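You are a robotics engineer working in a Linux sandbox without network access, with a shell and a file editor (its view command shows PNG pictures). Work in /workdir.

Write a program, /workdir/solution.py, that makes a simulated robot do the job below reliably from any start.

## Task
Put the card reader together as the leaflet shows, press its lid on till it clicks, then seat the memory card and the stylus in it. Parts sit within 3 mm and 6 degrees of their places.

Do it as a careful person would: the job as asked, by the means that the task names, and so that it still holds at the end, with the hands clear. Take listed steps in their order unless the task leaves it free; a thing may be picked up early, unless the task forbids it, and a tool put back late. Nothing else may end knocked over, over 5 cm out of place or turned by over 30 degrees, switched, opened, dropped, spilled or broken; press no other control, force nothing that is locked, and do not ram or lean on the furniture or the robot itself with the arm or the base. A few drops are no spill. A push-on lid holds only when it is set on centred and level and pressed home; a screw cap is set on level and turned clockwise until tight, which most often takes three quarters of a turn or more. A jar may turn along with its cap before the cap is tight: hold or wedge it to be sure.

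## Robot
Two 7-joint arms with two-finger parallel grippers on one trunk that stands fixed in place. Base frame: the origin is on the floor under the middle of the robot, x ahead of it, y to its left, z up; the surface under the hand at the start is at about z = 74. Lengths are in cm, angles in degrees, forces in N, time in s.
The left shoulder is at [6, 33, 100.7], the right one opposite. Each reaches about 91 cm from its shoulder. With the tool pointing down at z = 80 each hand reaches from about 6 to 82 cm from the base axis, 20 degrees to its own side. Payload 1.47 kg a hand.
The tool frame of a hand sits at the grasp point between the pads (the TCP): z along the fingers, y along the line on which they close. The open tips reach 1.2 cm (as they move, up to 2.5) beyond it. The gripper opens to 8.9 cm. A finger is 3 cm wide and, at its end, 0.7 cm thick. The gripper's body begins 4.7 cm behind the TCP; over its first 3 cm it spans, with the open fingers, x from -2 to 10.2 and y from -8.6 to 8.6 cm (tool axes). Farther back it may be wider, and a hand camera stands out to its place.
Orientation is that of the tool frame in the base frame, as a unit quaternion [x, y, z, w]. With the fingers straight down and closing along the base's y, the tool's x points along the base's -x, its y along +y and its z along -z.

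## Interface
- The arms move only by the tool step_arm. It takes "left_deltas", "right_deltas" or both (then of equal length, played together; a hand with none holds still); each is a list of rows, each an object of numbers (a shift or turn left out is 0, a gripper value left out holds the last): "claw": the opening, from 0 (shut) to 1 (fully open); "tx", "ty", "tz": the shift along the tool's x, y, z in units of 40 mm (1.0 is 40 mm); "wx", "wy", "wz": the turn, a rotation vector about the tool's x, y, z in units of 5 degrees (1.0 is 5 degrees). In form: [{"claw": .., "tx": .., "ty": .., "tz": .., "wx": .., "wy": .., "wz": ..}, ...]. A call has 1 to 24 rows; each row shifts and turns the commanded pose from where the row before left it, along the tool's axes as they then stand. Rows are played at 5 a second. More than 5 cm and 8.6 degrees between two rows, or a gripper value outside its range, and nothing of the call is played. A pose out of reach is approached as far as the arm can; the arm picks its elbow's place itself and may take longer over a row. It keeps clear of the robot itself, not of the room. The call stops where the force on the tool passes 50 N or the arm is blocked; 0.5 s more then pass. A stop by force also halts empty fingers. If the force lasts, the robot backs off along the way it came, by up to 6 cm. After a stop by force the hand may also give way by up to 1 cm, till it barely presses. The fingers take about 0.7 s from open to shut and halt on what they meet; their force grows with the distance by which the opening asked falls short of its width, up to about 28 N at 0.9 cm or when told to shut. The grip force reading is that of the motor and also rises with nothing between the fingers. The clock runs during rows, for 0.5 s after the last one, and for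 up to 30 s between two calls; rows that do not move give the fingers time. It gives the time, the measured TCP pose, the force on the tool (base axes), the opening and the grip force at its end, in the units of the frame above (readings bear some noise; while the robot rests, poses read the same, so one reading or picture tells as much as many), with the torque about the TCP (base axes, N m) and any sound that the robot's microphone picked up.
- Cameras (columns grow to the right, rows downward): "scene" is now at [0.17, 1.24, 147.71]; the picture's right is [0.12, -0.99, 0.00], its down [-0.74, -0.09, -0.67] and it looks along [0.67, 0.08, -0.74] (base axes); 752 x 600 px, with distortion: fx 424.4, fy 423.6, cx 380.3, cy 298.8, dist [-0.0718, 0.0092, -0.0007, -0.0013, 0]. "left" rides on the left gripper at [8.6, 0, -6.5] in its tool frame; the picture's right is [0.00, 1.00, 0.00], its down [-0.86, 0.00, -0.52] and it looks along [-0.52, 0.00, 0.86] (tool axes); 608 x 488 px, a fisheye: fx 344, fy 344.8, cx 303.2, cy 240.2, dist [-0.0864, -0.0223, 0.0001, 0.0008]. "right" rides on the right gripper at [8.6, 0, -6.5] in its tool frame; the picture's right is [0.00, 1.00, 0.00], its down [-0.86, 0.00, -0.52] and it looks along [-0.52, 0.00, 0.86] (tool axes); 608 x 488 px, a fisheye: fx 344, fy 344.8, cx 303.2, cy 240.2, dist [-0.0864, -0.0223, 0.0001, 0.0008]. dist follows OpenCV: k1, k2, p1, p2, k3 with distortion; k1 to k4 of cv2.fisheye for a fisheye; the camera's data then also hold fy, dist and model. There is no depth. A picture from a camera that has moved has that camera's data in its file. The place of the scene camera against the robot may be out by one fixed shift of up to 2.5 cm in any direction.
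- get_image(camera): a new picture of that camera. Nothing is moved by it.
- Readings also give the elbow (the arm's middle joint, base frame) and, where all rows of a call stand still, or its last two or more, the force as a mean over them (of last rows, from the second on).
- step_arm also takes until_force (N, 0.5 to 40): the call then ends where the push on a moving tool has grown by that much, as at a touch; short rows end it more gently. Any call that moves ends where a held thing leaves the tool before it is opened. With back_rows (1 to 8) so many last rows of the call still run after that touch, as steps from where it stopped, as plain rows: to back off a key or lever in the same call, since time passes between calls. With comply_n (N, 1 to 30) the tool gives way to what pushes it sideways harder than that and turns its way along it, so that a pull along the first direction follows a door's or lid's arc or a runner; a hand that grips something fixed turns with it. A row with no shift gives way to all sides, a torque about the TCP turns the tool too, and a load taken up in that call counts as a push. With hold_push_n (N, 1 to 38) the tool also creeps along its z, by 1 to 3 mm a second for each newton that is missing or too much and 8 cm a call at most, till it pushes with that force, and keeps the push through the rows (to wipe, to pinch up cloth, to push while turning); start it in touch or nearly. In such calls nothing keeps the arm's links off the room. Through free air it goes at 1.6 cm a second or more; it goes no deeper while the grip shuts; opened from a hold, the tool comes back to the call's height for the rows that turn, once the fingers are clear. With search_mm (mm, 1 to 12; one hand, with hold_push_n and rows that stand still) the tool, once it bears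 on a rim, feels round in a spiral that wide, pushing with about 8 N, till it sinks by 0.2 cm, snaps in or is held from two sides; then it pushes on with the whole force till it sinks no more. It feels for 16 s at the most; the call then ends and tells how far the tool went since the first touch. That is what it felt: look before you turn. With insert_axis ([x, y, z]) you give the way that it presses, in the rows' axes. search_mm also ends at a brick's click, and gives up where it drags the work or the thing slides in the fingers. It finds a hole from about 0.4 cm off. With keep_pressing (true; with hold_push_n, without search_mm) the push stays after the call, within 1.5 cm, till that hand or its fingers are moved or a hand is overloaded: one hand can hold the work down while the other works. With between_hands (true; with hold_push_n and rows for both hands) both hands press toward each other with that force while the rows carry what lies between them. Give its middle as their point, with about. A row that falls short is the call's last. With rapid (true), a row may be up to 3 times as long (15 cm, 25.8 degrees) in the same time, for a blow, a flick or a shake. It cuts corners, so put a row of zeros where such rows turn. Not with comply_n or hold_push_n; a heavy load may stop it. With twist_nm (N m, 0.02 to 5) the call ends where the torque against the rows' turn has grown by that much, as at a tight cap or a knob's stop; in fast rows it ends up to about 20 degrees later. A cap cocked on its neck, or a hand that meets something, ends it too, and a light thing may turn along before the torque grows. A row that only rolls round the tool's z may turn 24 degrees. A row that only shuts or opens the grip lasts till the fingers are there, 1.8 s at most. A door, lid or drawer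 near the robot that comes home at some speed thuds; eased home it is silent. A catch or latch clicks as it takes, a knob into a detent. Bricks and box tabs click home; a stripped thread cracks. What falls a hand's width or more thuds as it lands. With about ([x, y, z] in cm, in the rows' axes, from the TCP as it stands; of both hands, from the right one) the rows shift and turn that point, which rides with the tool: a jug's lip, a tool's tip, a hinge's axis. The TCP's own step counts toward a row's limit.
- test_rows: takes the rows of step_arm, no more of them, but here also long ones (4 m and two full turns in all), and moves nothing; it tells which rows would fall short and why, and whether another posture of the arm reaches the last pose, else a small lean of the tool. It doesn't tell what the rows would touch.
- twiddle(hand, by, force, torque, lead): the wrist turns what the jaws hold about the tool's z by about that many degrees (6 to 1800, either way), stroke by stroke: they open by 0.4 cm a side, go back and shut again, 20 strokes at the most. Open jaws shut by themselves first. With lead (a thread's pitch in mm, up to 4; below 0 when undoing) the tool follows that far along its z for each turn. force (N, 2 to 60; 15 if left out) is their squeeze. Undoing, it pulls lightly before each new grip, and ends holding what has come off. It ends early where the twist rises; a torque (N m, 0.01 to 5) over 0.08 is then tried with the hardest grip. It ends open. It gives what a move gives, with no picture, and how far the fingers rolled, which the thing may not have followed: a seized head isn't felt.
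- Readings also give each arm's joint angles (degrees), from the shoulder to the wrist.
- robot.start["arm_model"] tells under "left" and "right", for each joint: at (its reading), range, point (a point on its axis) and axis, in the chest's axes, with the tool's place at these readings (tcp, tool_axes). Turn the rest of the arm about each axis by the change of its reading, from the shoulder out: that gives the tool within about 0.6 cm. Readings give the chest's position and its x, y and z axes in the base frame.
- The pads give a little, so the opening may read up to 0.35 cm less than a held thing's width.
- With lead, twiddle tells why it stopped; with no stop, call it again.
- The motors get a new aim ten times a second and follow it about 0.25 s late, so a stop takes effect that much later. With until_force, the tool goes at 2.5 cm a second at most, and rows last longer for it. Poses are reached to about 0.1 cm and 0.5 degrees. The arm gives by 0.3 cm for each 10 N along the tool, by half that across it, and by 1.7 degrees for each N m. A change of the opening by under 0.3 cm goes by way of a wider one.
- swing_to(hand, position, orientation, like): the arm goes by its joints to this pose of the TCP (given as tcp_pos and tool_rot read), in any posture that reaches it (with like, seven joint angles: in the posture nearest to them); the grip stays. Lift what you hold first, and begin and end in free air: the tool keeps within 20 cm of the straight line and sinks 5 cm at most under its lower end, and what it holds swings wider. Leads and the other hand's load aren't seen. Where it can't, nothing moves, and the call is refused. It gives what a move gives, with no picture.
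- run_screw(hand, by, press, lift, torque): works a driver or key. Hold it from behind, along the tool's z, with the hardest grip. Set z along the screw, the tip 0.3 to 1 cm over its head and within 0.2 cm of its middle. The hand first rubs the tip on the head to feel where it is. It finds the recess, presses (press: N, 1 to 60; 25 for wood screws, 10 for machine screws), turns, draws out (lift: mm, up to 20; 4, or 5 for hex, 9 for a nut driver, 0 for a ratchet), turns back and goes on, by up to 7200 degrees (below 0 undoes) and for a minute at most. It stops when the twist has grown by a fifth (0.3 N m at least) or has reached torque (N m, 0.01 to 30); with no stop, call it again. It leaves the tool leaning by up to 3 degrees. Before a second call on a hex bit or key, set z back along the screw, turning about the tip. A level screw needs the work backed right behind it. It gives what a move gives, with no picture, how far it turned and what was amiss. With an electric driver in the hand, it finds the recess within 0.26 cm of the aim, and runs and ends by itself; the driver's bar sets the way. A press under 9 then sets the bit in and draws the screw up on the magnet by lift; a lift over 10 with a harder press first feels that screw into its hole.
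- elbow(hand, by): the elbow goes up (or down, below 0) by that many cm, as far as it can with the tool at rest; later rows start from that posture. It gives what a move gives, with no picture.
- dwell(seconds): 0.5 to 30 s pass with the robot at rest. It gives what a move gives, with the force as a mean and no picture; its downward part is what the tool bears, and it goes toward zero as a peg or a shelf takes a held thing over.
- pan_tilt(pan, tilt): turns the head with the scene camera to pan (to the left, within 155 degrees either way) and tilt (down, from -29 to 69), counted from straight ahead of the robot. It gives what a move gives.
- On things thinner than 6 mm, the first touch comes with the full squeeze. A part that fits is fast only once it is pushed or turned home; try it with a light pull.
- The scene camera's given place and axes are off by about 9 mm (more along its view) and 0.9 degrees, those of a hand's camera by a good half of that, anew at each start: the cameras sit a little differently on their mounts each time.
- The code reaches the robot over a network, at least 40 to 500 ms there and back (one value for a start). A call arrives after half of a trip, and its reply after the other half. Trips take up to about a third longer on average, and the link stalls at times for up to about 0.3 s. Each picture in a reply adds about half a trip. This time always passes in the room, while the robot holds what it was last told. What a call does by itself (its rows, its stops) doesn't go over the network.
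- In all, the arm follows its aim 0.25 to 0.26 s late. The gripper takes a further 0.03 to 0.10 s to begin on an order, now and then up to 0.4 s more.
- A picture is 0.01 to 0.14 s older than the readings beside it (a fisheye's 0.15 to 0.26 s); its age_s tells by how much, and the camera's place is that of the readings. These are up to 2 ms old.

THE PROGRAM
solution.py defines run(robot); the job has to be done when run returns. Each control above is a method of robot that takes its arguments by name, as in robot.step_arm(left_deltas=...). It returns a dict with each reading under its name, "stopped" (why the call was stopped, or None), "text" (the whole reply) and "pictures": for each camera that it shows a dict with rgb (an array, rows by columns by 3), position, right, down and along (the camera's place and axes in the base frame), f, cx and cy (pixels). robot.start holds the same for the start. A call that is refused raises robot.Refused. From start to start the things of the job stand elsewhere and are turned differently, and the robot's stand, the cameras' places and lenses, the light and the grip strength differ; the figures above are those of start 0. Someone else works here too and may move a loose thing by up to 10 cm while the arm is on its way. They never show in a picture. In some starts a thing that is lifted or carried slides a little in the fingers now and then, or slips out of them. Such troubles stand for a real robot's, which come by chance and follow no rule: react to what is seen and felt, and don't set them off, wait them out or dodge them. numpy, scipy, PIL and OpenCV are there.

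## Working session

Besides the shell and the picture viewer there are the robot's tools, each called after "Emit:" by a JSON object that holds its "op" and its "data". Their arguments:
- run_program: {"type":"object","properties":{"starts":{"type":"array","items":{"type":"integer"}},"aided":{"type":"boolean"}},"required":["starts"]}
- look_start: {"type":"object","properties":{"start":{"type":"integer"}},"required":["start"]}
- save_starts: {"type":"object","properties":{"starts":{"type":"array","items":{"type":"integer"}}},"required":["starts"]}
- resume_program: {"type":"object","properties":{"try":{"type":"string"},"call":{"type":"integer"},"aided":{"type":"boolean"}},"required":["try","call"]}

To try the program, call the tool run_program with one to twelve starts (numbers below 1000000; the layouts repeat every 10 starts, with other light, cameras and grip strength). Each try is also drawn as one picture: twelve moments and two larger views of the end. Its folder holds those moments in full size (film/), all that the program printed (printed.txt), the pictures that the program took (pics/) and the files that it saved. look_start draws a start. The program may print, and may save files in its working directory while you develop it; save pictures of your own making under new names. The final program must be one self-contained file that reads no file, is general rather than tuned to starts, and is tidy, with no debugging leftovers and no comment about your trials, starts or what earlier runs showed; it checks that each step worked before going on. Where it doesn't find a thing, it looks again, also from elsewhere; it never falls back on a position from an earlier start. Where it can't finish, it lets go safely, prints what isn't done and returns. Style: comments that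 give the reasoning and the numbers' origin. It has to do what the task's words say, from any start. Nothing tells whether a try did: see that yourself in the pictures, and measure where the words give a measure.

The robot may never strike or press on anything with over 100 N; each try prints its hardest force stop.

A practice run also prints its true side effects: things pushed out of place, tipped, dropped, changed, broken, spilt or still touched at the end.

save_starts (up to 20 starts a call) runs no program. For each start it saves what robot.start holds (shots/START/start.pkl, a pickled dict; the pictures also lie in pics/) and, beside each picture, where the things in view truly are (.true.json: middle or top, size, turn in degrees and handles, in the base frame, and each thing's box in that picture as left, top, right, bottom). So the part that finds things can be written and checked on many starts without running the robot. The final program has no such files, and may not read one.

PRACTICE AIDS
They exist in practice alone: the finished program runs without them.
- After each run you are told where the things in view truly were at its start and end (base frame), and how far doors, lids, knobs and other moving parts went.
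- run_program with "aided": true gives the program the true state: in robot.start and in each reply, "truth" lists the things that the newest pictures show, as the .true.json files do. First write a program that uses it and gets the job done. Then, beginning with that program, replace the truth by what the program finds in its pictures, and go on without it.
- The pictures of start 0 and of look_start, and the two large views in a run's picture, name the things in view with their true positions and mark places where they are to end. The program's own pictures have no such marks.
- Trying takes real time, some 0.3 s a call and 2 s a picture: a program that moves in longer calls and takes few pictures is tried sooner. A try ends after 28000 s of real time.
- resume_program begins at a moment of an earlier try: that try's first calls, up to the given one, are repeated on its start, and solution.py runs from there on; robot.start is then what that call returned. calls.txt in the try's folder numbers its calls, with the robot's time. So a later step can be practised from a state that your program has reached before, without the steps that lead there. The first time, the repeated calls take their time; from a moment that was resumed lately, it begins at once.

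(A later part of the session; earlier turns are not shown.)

View /tmp/a.png

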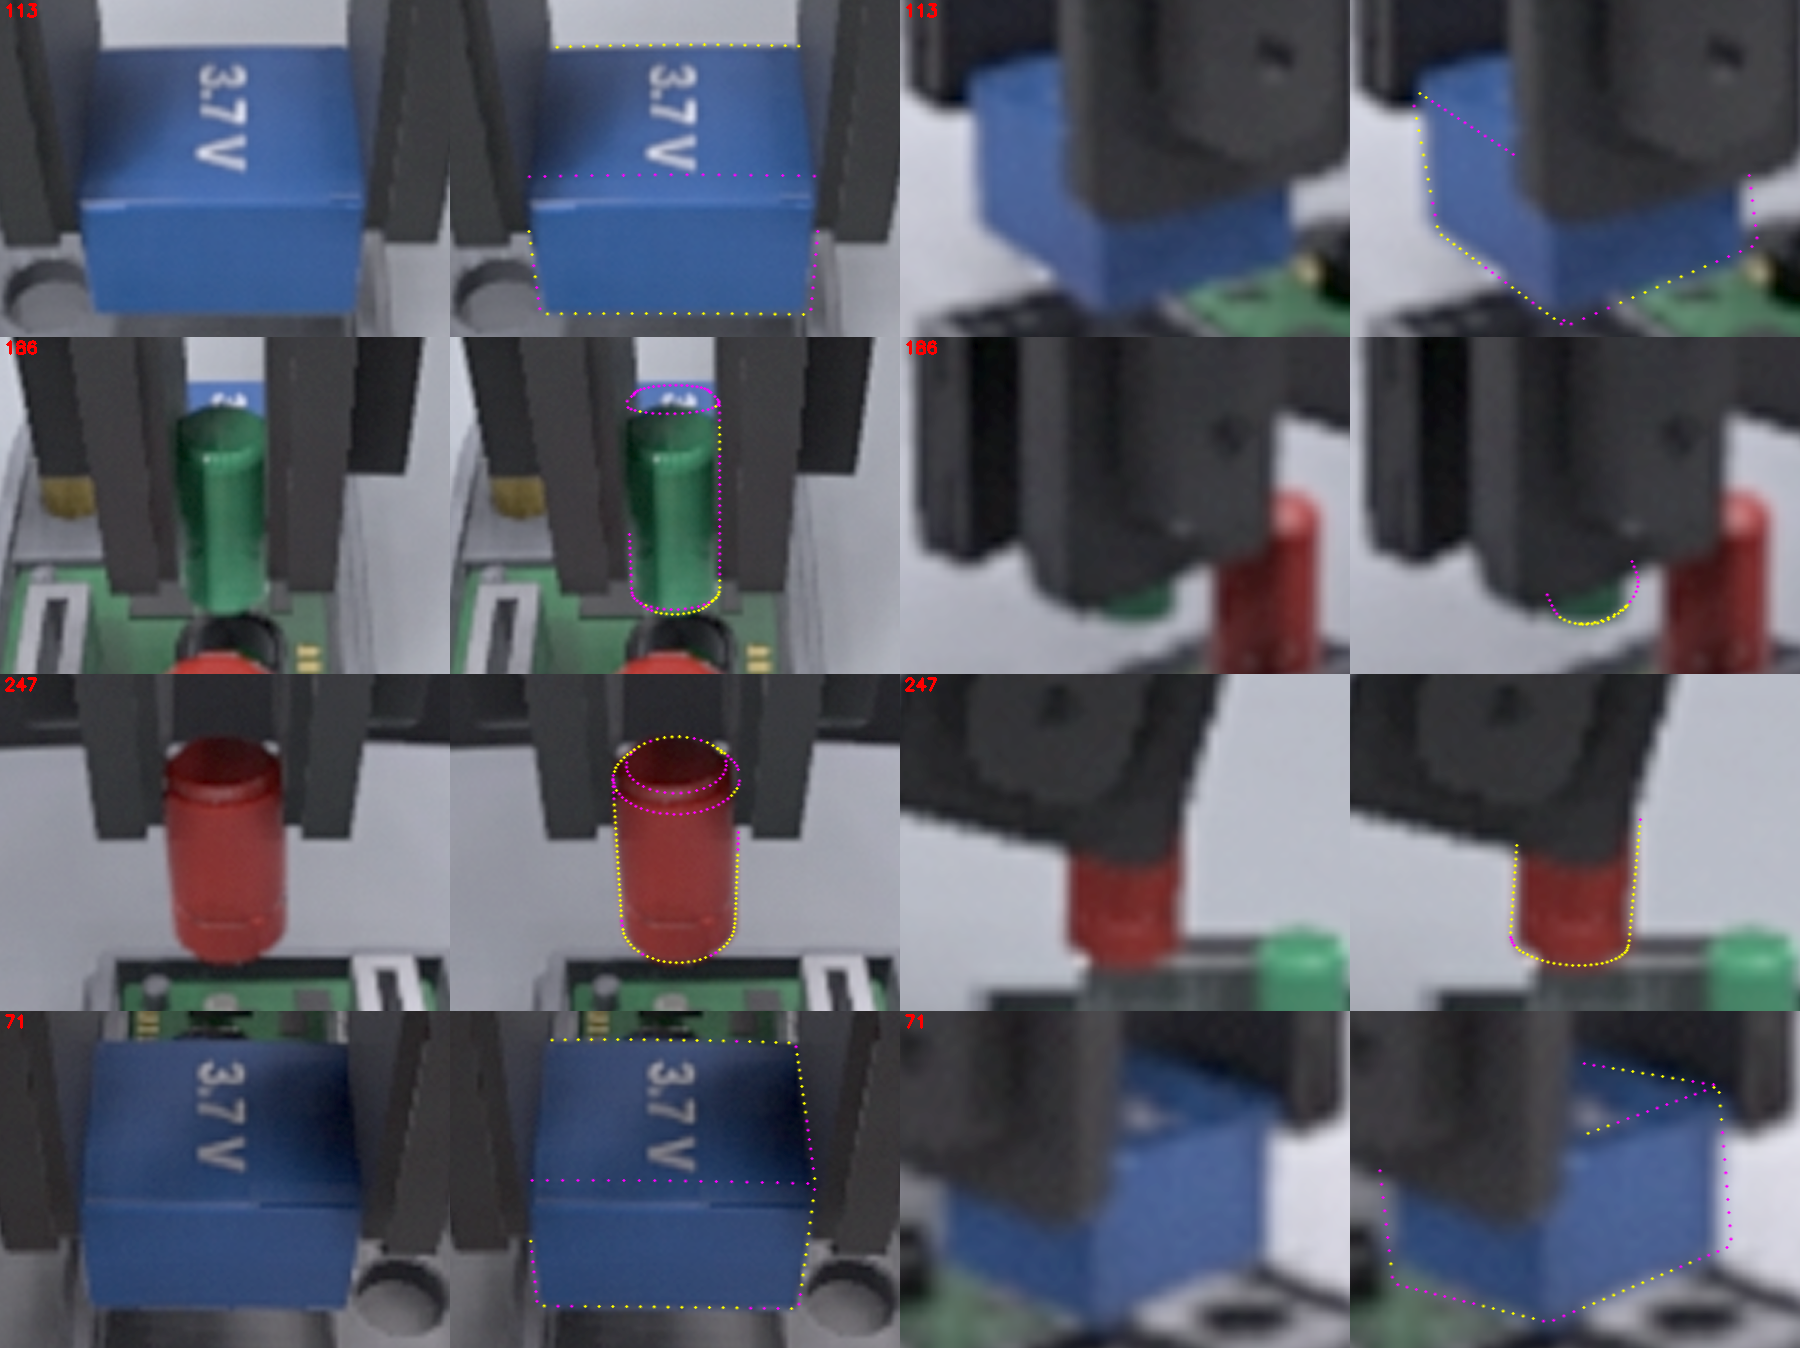

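```bash
cd /workdir; ls; ls src dev runs; wc -l src/*.py; cat src/10_geometry.py src/20_parts.py
```

```text
dev
notes.txt
pics
runs
shots
solution.py
src
start0
v
dev:
30_old.txt
base.py
build.sh
c.py
c1.py
debug.py
e1.py
e2.py
e3.py
e4.py
ed.py
logs.py
m1.py
m2.py
m3.py
m4.py
m5.py
m6.py
m6left.pkl
m6right.pkl
m7.py
m7left.pkl
m7right.pkl
m8.py
mk006.py
mounts005.pkl
state.py
t1.py
t10.py
t11.py
t12.py
t13.py
t14.py
t15.py
t16.py
t17.py
t18.py
t19.py
t2.py
t20.py
t3.py
t4.py
t5.py
t6.py
t7.py
t8.py
t9.py
things0.pkl
things1.pkl
things2.pkl
things3.pkl
things4.pkl
things5.pkl
things6.pkl
things7.pkl
things8.pkl
things9.pkl
tools.py
top.py
vis.py
x1.py
x2.py
x3.py
z.py

runs:
002_start0
003_start7
004_start6
005_start0
005_start1
005_start2
005_start3
005_start4
005_start5
005_start6
005_start7
005_start8
005_start9
006_start7
007_start7
008_start7
009_start0
009_start6
009_start7
010_start0
010_start1
010_start2
010_start3
010_start4
010_start8

src:
10_geometry.py
20_parts.py
25_hand.py
30_vision.py
35_finding.py
40_arm.py
50_grasps.py
60_cell.py
70_job.py
  200 src/10_geometry.py
   89 src/20_parts.py
   65 src/25_hand.py
  248 src/30_vision.py
  322 src/35_finding.py
  250 src/40_arm.py
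  162 src/50_grasps.py
  194 src/60_cell.py
  410 src/70_job.py
 1940 total
import copy
import functools
import itertools

import cv2
import numpy as np
from scipy.spatial import KDTree
from scipy.spatial.transform import Rotation

# ---------------------------------------------------------------------------
# Geometry. Lengths are in cm, angles in degrees, poses are 4 x 4 matrices.
# ---------------------------------------------------------------------------
TABLE = 74.0  # height of the work surface, from the robot's description
UP = np.array([0.0, 0.0, 1.0])


def pose(at=(0, 0, 0), rot=None):
    out = np.eye(4)
    out[:3, 3] = at
    if rot is not None:
        out[:3, :3] = rot
    return out


def spin(vector):
    """Rotation matrix of a rotation vector given in degrees."""
    return cv2.Rodrigues(np.radians(np.asarray(vector, float)))[0]


def rx(angle):
    return spin([angle, 0, 0])


def ry(angle):
    return spin([0, angle, 0])


def rz(angle):
    return spin([0, 0, angle])


def turn_vector(rot):
    return np.degrees(Rotation.from_matrix(rot).as_rotvec())


def inverse(p):
    return pose(-p[:3, :3].T @ p[:3, 3], p[:3, :3].T)


def apply(p, points):
    return np.asarray(points, float) @ p[:3, :3].T + p[:3, 3]


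def shifted(p, by):
    return pose(p[:3, 3] + by, p[:3, :3])


def raised(p, by):
    return shifted(p, by * UP)


def norm(vector, axis=None):
    return np.linalg.norm(vector, axis=axis)


def unit(vector):
    vector = np.asarray(vector, float)
    return vector / (np.linalg.norm(vector, axis=-1, keepdims=True) + 1e-12)


def angle_between(a, b):
    return np.degrees(np.arccos(np.clip(unit(a) @ unit(b), -1, 1)))


def wrap(angle):
    return (angle + 180) % 360 - 180


def heading(vector):
    return np.degrees(np.arctan2(vector[1], vector[0]))


def least_turn(a, b):
    """The smallest rotation that takes direction a to direction b."""
    axis = np.cross(a, b)
    if norm(axis) < 1e-9:
        axis = np.cross(a, [0.6, 0.48, 0.64])
    return spin(unit(axis) * angle_between(a, b))


# ---------------------------------------------------------------------------
# Shapes: convex solids with convex cuts, good for ray casting and for edges.
# ---------------------------------------------------------------------------
def rect(x0, x1, y0, y1, corner=0.0):
    if not corner:
        return np.array([[x0, y0], [x1, y0], [x1, y1], [x0, y1]], float)
    c = corner
    return np.array([[x0 + c, y0], [x1 - c, y0], [x1, y0 + c], [x1, y1 - c],
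                     [x1 - c, y1], [x0 + c, y1], [x0, y1 - c], [x0, y0 + c]], float)


def oblong(length, width, corner=0.0, x=0.0, y=0.0):
    return rect(x - length / 2, x + length / 2, y - width / 2, y + width / 2, corner)


def disc(diameter, x=0.0, y=0.0, sides=20):
    a = np.arange(sides) * 2 * np.pi / sides
    # The corners stand out a little, so that the polygon has the circle's mean radius.
    radius = diameter / 2 * (1 + (np.pi / sides) ** 2 / 3)
    return np.stack([x + radius * np.cos(a), y + radius * np.sin(a)], 1)


class Solid:
    """A convex body through a stack of (height, outline) rings."""

    def __init__(self, rings, colour=None, cuts=(), place=None):
        self.colour, self.cuts = colour, list(cuts)
        v = np.array([np.c_[outline, np.full(len(outline), z)] for z, outline in rings])
        ahead = np.roll(v, -1, 1)
        side = unit(np.cross(ahead[:-1] - v[:-1] + ahead[1:] - v[1:], v[1:] - v[:-1]))
        cap = np.tile(UP, (1, v.shape[1], 1))
        faces = np.concatenate([-cap, side, cap])
        # An edge is its two ends and the normals of the faces that meet there.
        around = np.stack([v, ahead, faces[:-1], faces[1:]], 2).reshape(-1, 4, 3)
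        upright = np.stack([v[:-1], v[1:], side, np.roll(side, 1, 1)], 2).reshape(-1, 4, 3)
        self.edges = np.concatenate([around, upright])
        self.normals = np.vstack([side.reshape(-1, 3), -UP, UP])
        on_face = np.vstack([v[:-1].reshape(-1, 3), v[0, 0], v[-1, 0]])
        self.corners = v.reshape(-1, 3)
        if place is not None:
            self.edges = self.edges @ place[:3, :3].T
            self.edges[:, :2] += place[:3, 3]
            self.normals = self.normals @ place[:3, :3].T
            on_face, self.corners = apply(place, on_face), apply(place, self.corners)
        self.offsets = (self.normals * on_face).sum(1)
        self.centre = self.corners.mean(0)
        self.radius = norm(self.corners - self.centre, 1).max()

    def span(self, origin, rays):
        """Where each ray enters and leaves, and through which faces."""
        slope = rays @ self.normals.T
        slope[np.abs(slope) < 1e-9] = 1e-9
        t = (self.offsets - self.normals @ origin) / slope
        enter, leave = np.where(slope < 0, t, -np.inf), np.where(slope > 0, t, np.inf)
        first, last = enter.argmax(1), leave.argmin(1)
        rows = np.arange(len(rays))
        return enter[rows, first], leave[rows, last], first, last

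    def outside(self, points):
        """About how far points lie outside the body, cuts left aside (inside: below 0)."""
        return (points @ self.normals.T - self.offsets).max(-1)


def prism(outline, z0, z1, colour=None, cuts=(), place=None):
    return Solid([(z0, outline), (z1, outline)], colour, cuts, place)


def turned(profile, colour=None, x=0.0, y=0.0, cuts=(), place=None, sides=20):
    """A round body from (height, diameter) pairs."""
    return Solid([(z, disc(d, x, y, sides)) for z, d in profile], colour, cuts, place)


class Shape:
    """Solids in a thing's own frame, with points along their edges to look for."""

    def __init__(self, solids, spacing=0.15):
        self.solids = solids
        edges = np.concatenate([part.edges for s in solids for part in [s] + s.cuts])
        hollow = np.concatenate([np.full(len(part.edges), part is not s)
                                 for s in solids for part in [s] + s.cuts])
        count = np.maximum(1, np.round(norm(edges[:, 1] - edges[:, 0], 1) / spacing)).astype(int)
        self.edge = np.repeat(np.arange(len(edges)), count)
        self.share = np.concatenate([(np.arange(n) + 0.5) / n for n in count])
        e = edges[self.edge]
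        self.points = e[:, 0] + self.share[:, None] * (e[:, 1] - e[:, 0])
        self.tangents, self.faces = unit(e[:, 1] - e[:, 0]), e[:, 2:]
        # Faces that meet at under 25 degrees are facets of a round surface.
        self.crease = (e[:, 2] * e[:, 3]).sum(1) < np.cos(np.radians(25))
        self.hollow = hollow[self.edge]
        self.corners = np.vstack([s.corners for s in solids])
        self.centre = (self.corners.min(0) + self.corners.max(0)) / 2
        self.radius = norm(self.corners - self.centre, 1).max()

    def cast(self, origin, rays):
        """Distance, surface normal and colour of what each ray meets first."""
        depth = np.full(len(rays), np.inf)
        normal, colour = np.zeros((len(rays), 3)), np.zeros((len(rays), 3))
        for s in self.solids:
            to = s.centre - origin
            near = np.flatnonzero(to @ to - (rays @ to) ** 2 < s.radius ** 2)
            t, end, face, _ = s.span(origin, rays[near])
            met = (t < end) & (t > 0) & (t < depth[near])
            near, t, end, n = near[met], t[met], end[met], s.normals[face[met]]
            spans = [(cut, cut.span(origin, rays[near])) for cut in s.cuts]
            for cut, (t0, t1, _, last) in spans + spans[::-1]:
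                through = (t0 < t + 1e-4) & (t < t1)
                t[through], n[through] = t1[through], -cut.normals[last[through]]
            met = (t < end - 1e-4) & (t < depth[near])
            depth[near[met]], normal[near[met]], colour[near[met]] = t[met], n[met], s.colour
        return depth, normal, colour


# ---------------------------------------------------------------------------
# The parts, measured in close-up pictures. Each has its origin in the middle of
# its foot; x runs along the reader toward the battery, y away from the buttons.
# Colours are those of a top face, as shares of the table's red, green and blue.
# ---------------------------------------------------------------------------
GREY, BLACK, WHITE = (0.66, 0.66, 0.66), (0.27, 0.27, 0.27), (1.45, 1.42, 1.4)
GREEN, BLUE, RED, MINT = (0.42, 0.78, 0.48), (0.43, 0.7, 1.2), (1.35, 0.4, 0.38), (0.58, 1.25, 0.85)
BRASS, YELLOW, ORANGE = (1.15, 0.96, 0.52), (1.45, 1.2, 0.4), (1.05, 0.58, 0.38)
METAL = (np.nan,) * 3

BUTTON_AT, PIPE_AT, SLEEVE_AT, CARD_AT = (-2.7, -0.8), (-0.6, -0.9), (2.9, 1.5), (-1.6, 1.2)


def shell_shape():
    inner = oblong(8.58, 4.58)
    solids = [prism(oblong(9.6, 5.6, 0.1), 0, 0.3, GREY),
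              prism(oblong(9.0, 5.0, 0.08), 0.3, 1.2, GREY, [prism(inner, 0.3, 1.2)]),
              prism(rect(1.5, 4.29, -2.29, 2.29), 0.3, 0.88, GREY,
                    [prism(oblong(2.48, 2.87, 0, 2.9, -0.8), 0.3, 0.88),
                     prism(disc(1.18, *SLEEVE_AT), 0.3, 0.88)])]
    solids += [prism(disc(0.7, x, y, 16), 0.3, 0.7, GREY) for x in (-3.7, 0.9) for y in (-1.7, 1.7)]
    solids += [turned([(0.7, 0.34), (1.22, 0.34), (1.3, 0.2)], GREY, x, y, sides=12)
               for x, y in ((-3.7, -1.7), (0.9, 1.7))]
    return Shape(solids)


def board_shape():
    holes = [prism(disc(0.42, 2.3 * s, 1.7 * s, 12), 0, 0.16) for s in (-1, 1)]
    chips = [(2.17, 0.05, 0.7, 0.9), (-2.28, 0.45, 0.5, 0.5), (-0.8, 0.3, 0.8, 0.4)]
    return Shape([prism(oblong(5.5, 4.3, 0.08), 0, 0.16, GREEN, holes),
                  prism(oblong(3.0, 0.78, 0, -0.2, 1.2), 0.16, 1.58, METAL),
                  prism(oblong(2.48, 0.27, 0, -0.2, 1.2), 1.58, 1.585, BLACK),
                  prism(disc(1.4, 0.8, -0.9), 0.16, 0.8, BLACK,
                        [prism(disc(1.06, 0.8, -0.9), 0.16, 0.8)]),
                  prism(oblong(1.0, 1.0, 0, -1.3, -0.8), 0.16, 0.55, BLACK),
                  prism(disc(0.38, -1.3, -0.8, 12), 0.55, 1.11, (1.2, 1.2, 1.15))]
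                 + [prism(oblong(a, b, 0, x, y), 0.16, 0.2, BLACK) for x, y, a, b in chips])


def lid_shape():
    # The holes are drawn as dark plugs under their bevels, which is how they look.
    holes = ((1.4, BUTTON_AT), (1.1, PIPE_AT), (1.2, SLEEVE_AT))
    bevels = [turned([(2.31, d), (2.4, d + 0.18)], None, *at) for d, at in holes]
    return Shape([prism(oblong(9.6, 5.6, 0.12), 0, 2.4, WHITE, bevels),
                  prism(oblong(2.6, 0.35, 0, *CARD_AT), 2.4, 2.405, BLACK)]
                 + [prism(disc(d, *at), 2.31, 2.315, BLACK) for d, at in holes])


def stylus_shape():
    cones = [turned([(1.37, 0.7), (1.96, 0.05)], BLACK, place=pose([0, 0, 5.79], ry(a)), sides=12)
             for a in (90, -90)]
    return Shape([prism(disc(0.46, sides=16), 0, 3.82, METAL),
                  prism(oblong(1.37, 1.37, 0.08), 3.82, 5.01, BLACK),
                  prism(oblong(1.75, 1.94, 0.18), 5.01, 5.46, BLACK),
                  prism(oblong(2.75, 2.01, 0.25), 5.46, 6.9, BLACK)] + cones)


def leaflet_shape():
    # A sheet that leans back by 30 degrees; its origin is the middle of its lower edge.
    lean = pose([0, 0, 0.3], rx(-30))
    return Shape([prism(rect(-21, 21, 0, 0.3), 0, 30.2, (1.75, 1.68, 1.56), place=lean)], 0.5)


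def holder_shape(plate, blocks):
    """An orange holder: a plate screwed to the table, with (length, x, height) blocks on it."""
    length, width = plate
    return Shape([prism(oblong(length, width), 0, 0.2, ORANGE)]
                 + [prism(oblong(a, width, 0, x), 0.2, z, ORANGE) for a, x, z in blocks], 0.25)


SHAPES = {
    'shell': shell_shape(),
    'board': board_shape(),
    'battery': Shape([prism(oblong(2.4, 2.8), 0, 1.8, BLUE)]),
    'sleeve': Shape([prism(disc(1.1), 0, 2.8, BRASS, [prism(disc(0.62, sides=12), 0, 2.8)])], 0.08),
    'button': Shape([turned([(0, 1.28), (2.05, 1.28), (2.2, 1.0)], RED)], 0.08),
    'pipe': Shape([turned([(0, 0.8), (0.1, 0.98), (2.3, 0.98), (2.4, 0.8)], MINT)], 0.08),
    'lid': lid_shape(),
    'card': Shape([prism(oblong(2.4, 0.21), 0, 3.2, YELLOW),
                   prism(rect(-1.02, 1.02, -0.11, -0.1), 1.95, 3.05, WHITE)], 0.1),  # its label
    'stylus': stylus_shape(),
    'leaflet': leaflet_shape(),
    'rack': holder_shape((13.3, 2.55), [(10.9, 0, 0.95)]),
    'card holder': holder_shape((6.35, 1.95), [(3.55, 0, 1.23)]),
    'stand': holder_shape((8.3, 2.8), [(5.5, 0, 5.0)]),
    'cradle': holder_shape((6.2, 3.0), [(0.5, -1.35, 1.3), (0.5, 1.35, 1.3)]),
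}
```

```bash
cd /workdir; cat src/40_arm.py
```

```text
# ---------------------------------------------------------------------------
# Room for the hand, and the reach of the arm
# ---------------------------------------------------------------------------
class Relief:
    """The height of all that stands on the table, on a grid of 1 mm.

    It is also kept widened by 1.5, 4.5 and 10 mm: for the least room that a
    finger needs, for ample room, and for the coarser points on the hand's body.
    """
    CORNER, CELL, SIZE = np.array([10.0, -75.0]), 0.1, (1500, 1150)

    def __init__(self, things, without=()):
        layers = []
        for shape, p in scene_of(things, without):
            for solid in shape.solids:
                a, b = apply(p, solid.edges[:, 0]), apply(p, solid.edges[:, 1])
                points = np.vstack([a + share * (b - a) for share in np.linspace(0, 1, 25)])
                z = points[:, 2]
                levels = np.linspace(z.min(), z.max(), min(25, int(np.ptp(z) / 0.2) + 2))
                layers += [(top, cv2.convexHull(self.cells(points[z >= low])))
                           for low, top in zip(levels, levels[1:])]
        self.bare = np.full(self.SIZE, TABLE, np.float32)
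        for top, outline in sorted(layers, key=lambda layer: layer[0]):
            cv2.fillConvexPoly(self.bare, outline, top)
        self.tight, self.ample, self.wide = (
            cv2.dilate(self.bare, cv2.getStructuringElement(cv2.MORPH_ELLIPSE, (n, n)))
            for n in (3, 9, 21))

    def cells(self, points):
        cells = np.round((points[..., :2] - self.CORNER) / self.CELL).astype(np.int32)
        return np.clip(cells, 0, np.array(self.SIZE[::-1], np.int32) - 1)

    def room(self, heights, poses, points):
        """For each pose, how far the lowest of the points stays above what is under it."""
        least = np.zeros(len(poses))
        for i in range(0, len(poses), 500):
            some = poses[i:i + 500].astype(np.float32)
            world = points.astype(np.float32) @ some[:, :3, :3].transpose(0, 2, 1)
            world += some[:, None, :3, 3]
            cells = self.cells(world)
            least[i:i + 500] = (world[..., 2] - heights[cells[..., 1], cells[..., 0]]).min(1)
        return least


def posture(shoulder, poses):
    """Stretch (cm), wrist bend and wrist twist (degrees) and wrist height for tool poses.

    From the arm's model: upper arm 29.8 cm, forearm 35.1 cm with its axis 12.7 degrees
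    under it, and a wrist 24.7 cm behind the TCP and 7.6 cm beside the tool's axis. The
    elbow is taken to be straight above the line from shoulder to wrist.
    """
    x, z = poses[..., :3, 0], poses[..., :3, 2]
    behind = poses[..., :3, 3] - 24.7 * z - shoulder
    wrist = behind
    for _ in range(4):
        stretch = norm(wrist, -1)
        along = unit(wrist)
        under = unit(along * along[..., 2:] - UP)
        cosine = (stretch ** 2 + 35.1 ** 2 - 29.8 ** 2) / (2 * 35.1 * stretch)
        droop = (np.arccos(np.clip(cosine, -1, 1)) + np.radians(12.7))[..., None]
        forearm = along * np.cos(droop) + under * np.sin(droop)
        beside = unit(forearm - z * (forearm * z).sum(-1, keepdims=True))
        wrist = behind - 7.6 * beside
    bend = np.degrees(np.arccos(np.clip((forearm * z).sum(-1), -1, 1)))
    # A wrist above the tool's axis that has flipped over counts as bent the other way.
    bend *= np.where((np.cross(forearm, z) * np.cross(along, -UP)).sum(-1) < -0.1, -1, 1)
    twist = np.degrees(np.arctan2(-(np.cross(beside, x) * z).sum(-1), (beside * x).sum(-1)))
    return norm(wrist, -1), bend, twist, wrist[..., 2] + shoulder[2]


def strain(shoulder, poses):
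    """A cost for how near the arm is to its limits in these poses; beyond them it is infinite."""
    stretch, bend, twist, height = posture(shoulder, poses)
    # Straight, the arm spans 64.9 cm; the last joint stops at 175 degrees, and the arm's
    # own choice of elbow moves that by up to 20; at no bend the wrist locks.
    fine = (stretch < 64.0) & (np.abs(twist) < 158) & (bend > 20) & (bend < 150)
    fine &= (height > TABLE + 12) & (stretch > 25)
    cost = (np.maximum(stretch - 59, 0) / 5) ** 2 + (np.maximum(np.abs(twist) - 140, 0) / 25) ** 2
    return np.where(fine, cost + (np.maximum(45 - bend, 0) / 25) ** 2, np.inf)


def attitude(yaw, lean=(0, 0, 0)):
    """The tool turned by yaw about the vertical, then leant by a rotation vector."""
    return spin(lean) @ rz(yaw) @ DOWN


def yaw_and_lean(p):
    lean = least_turn(-UP, p[:3, 2])
    return heading(-lean.T @ p[:3, 0]), turn_vector(lean)


def between(a, b, share):
    turn = turn_vector(b[:3, :3] @ a[:3, :3].T)
    return pose(a[:3, 3] + share * (b[:3, 3] - a[:3, 3]), spin(share * turn) @ a[:3, :3])


def line(a, b, step, turn_step=7.0):
    """Poses from a to b, evenly spaced."""
    shift, turn = norm(b[:3, 3] - a[:3, 3]), norm(turn_vector(b[:3, :3] @ a[:3, :3].T))
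    count = max(1, int(np.ceil(max(shift / step, turn / turn_step))))
    return [between(a, b, share) for share in np.arange(1, count + 1) / count]


def leg(a, b, turn, pace, relief, points):
    """Poses from a to b: up, across and down, just high enough for the points to clear all by 1.5 cm."""
    (yaw0, lean0), (_, lean1) = yaw_and_lean(a), yaw_and_lean(b)
    start, shift = a[:3, 3], (b - a)[:3, 3]
    count = int(max(norm(shift) / pace, (abs(turn) + norm(lean1 - lean0)) / 7.5)) + 1
    fine = np.array([pose(start + s * shift, attitude(yaw0 + s * turn, lean0 + s * (lean1 - lean0)))
                     for s in np.linspace(0, 1, 5 * count + 1)])
    needed = fine[:, 2, 3] + 1.5 - relief.room(relief.wide, fine, points)
    path = fine[::5].copy()
    # A straight slope will do where it is clear all along; else the way is level.
    if (needed > fine[:, 2, 3]).any():
        path[:, 2, 3] = np.maximum(path[:, 2, 3], needed.max())
    return line(a, path[0], 2.5) + list(path[1:]) + line(path[-1], b, 1.5)


class Trouble(Exception):
    """A step went wrong in a way that calls for a new look and a new plan."""


class Arm:
    """One arm with its gripper and camera."""

    def __init__(self, robot, side):
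        self.robot, self.side = robot, side
        self.sign = 1 if side == 'left' else -1
        self.read(robot.start)
        self.aim = self.tcp.copy()  # rows add up on the commanded pose, which no reading gives
        axes = np.array(robot.start['chest axes'])
        self.shoulder = robot.start['chest position'] + robot.start['arm_model'][side]['point'][0] @ axes
        self.mount = Mount()
        given = View(robot.start['pictures'][side], self.mount).given
        self.camera_on_tool = pose((inverse(self.tcp) @ given)[:3, 3], ry(-31.05) @ rz(90))
        self.load = None  # the name of what it holds, and its pose in the tool's frame
        self.width = 0.0  # of what it holds, between the pads

    def read(self, reply):
        self.reply = reply
        self.tcp = pose(reply[f'{self.side}_tcp_pos'],
                        Rotation.from_quat(reply[f'{self.side}_tool_rot']).as_matrix())
        self.opening = float(np.clip(reply[f'{self.side}_grip_width'], 0, FULL_OPENING))
        self.force = np.array(reply[f'{self.side}_wrist_force'])
        self.twist = self.sign * reply[f'{self.side}_joint angles'][6]

    def play(self, poses, opening=None, **options):
        """Goes through the poses, one a row. Returns why it ended early or short, if it did."""
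        for first in range(0, len(poses), 24):
            rows = []
            for p in poses[first:first + 24]:
                step = inverse(self.aim) @ p
                values = np.r_[step[:3, 3] / 4, turn_vector(step[:3, :3]) / 5]
                rows.append(dict(zip(('tx', 'ty', 'tz', 'wx', 'wy', 'wz'), values.tolist())))
                if opening is not None:
                    rows[-1]['claw'] = float(np.clip(opening / FULL_OPENING, 0, 1))
                self.aim = p
            self.read(self.robot.step_arm(**{f'{self.side}_deltas': rows}, **options))
            astray = (norm(self.tcp[:3, 3] - self.aim[:3, 3]) > 1.0
                      or norm(turn_vector(self.tcp[:3, :3].T @ self.aim[:3, :3])) > 4)
            if self.reply['stopped'] or astray or 'hold_push_n' in options:
                self.aim = self.tcp.copy()
                return self.reply['stopped'] or ('fell short' if astray else None)
        # Each move lands up to 1 mm off, partly by chance and partly by a lasting bias.
        # Going half the way to the reading learns the bias without chasing the chance.
        self.aim = between(self.aim, self.tcp, 0.5)
        return None

    def move(self, target, step=1.0, **options):
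        return self.play(line(self.aim, target, step), **options)

    def grip(self, opening):
        self.play([self.aim] * 3, opening)

    def holds(self):
        """The pads give, so that a held thing's width may read up to 0.35 cm short."""
        return self.opening > max(self.width - 0.45, 0.05)

    def points(self, opening=None):
        """Points on the hand and on its load, while the fingers go to another opening."""
        widths = sorted([self.opening, self.opening if opening is None else opening])
        points = list(hand_points(*np.round(widths, 1)))
        if self.load:
            points.append(apply(self.load[1], SHAPES[self.load[0]].points[::3]))
        return np.vstack(points)

    def travel(self, target, relief, opening=None):
        """Goes to a pose, over all that stands in the way."""
        def swing(a, b):
            return heading(b - self.shoulder) - heading(a - self.shoulder)

        def toll(way):
            way = np.array(way)
            return way[:, 2, 3].max() + 100 * (posture(self.shoulder, way)[0] > 64.4).mean()

        start, end, points = self.aim[:3, 3], target[:3, 3], self.points(opening)
        (yaw0, lean0), (yaw1, lean1) = yaw_and_lean(self.aim), yaw_and_lean(target)
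        pace = 3.0 if self.load else 4.2
        # Turn the way round that keeps the last joint off its stop.
        turn = posture(self.shoulder, target)[2] - self.twist + swing(start, end)
        turn += wrap(yaw1 - yaw0 - turn)
        way = leg(self.aim, target, turn, pace, relief, points)
        if toll(way) > max(start[2], end[2]) + 8:
            # The camera would swing over something tall: draw back, and turn where there is room.
            near = np.array([46, (start[1] + end[1]) / 2, TABLE + 12])
            first, last = swing(start, near), swing(near, end)
            stops = [self.aim, pose(near, attitude(yaw0 + first, lean0)),
                     pose(near, attitude(yaw1 - last, lean1)), target]
            detour = [p for a, b, by in zip(stops, stops[1:], (first, turn - first - last, last))
                      for p in leg(a, b, by, pace, relief, points)]
            way = min(way, detour, key=toll)
        stopped = self.play(way + [target] * 2, opening)  # two rows more, to come to rest
        if stopped:
            raise Trouble(f'the {self.side} arm did not arrive: {stopped}')

    def look(self):
        """A picture from the hand's camera, with the fingers marked as hiding part of it."""
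        view = View(self.robot.get_image(camera=self.side)['pictures'][self.side], self.mount)
        view.tool = view.given @ inverse(self.camera_on_tool)
        opening = round(self.opening, 2)
        view.hand = [(finger_shape(opening), view.tool), (knuckle_shape(opening), view.tool)]
        return view


def calibrate(views):
    """Finds how a hand's camera really sits, from its open fingers in these views."""
    # In the lightest pixels of all the pictures, only the fingers stay dark.
    view, mount = copy.copy(views[0]), views[0].mount
    view.show(np.max([v.image for v in views], 0))
    fingers, view.hand = Guess(*view.hand[0], [0.001] * 6), view.hand[1:]
    axes = view.camera[:3, :3]
    shifts = np.vstack([grid(1.6, 1.6, 0.16) + z * UP for z in np.arange(-2.8, 2.9, 0.2)])
    found = best_pose([view], fingers.shape, [fingers.pose], shifts @ axes.T, gap=4)[1]
    mount.error = mount.error @ pose((fingers.pose - found)[:3, 3] @ axes)
    # The fingers' model is rougher than the fit takes it to be, by about a factor of three.
    mount.certainty = fit([fingers], [view], (8, 4, 2, 2), mounts=[mount])[6:, 6:] / 9


def recalibrate(views, things):
    """Refines the cameras' seats and the things together: all pictures must agree on them."""
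    guesses = {}
    for name in things.keys() - {'leaflet'}:
        flat = laid_flat(name, things[name])
        guesses[name] = (Guess(SHAPES[name], things[name], [1, 1, 1, 5, 5, 5]) if flat is None
                         else Guess(SHAPES[name], flat, FLAT))
    fit(list(guesses.values()), views, (4, 2, 1.5), scene_of(things, guesses),
        {view.mount: None for view in views}, 200)
    things.update({name: guess.pose for name, guess in guesses.items()})
```

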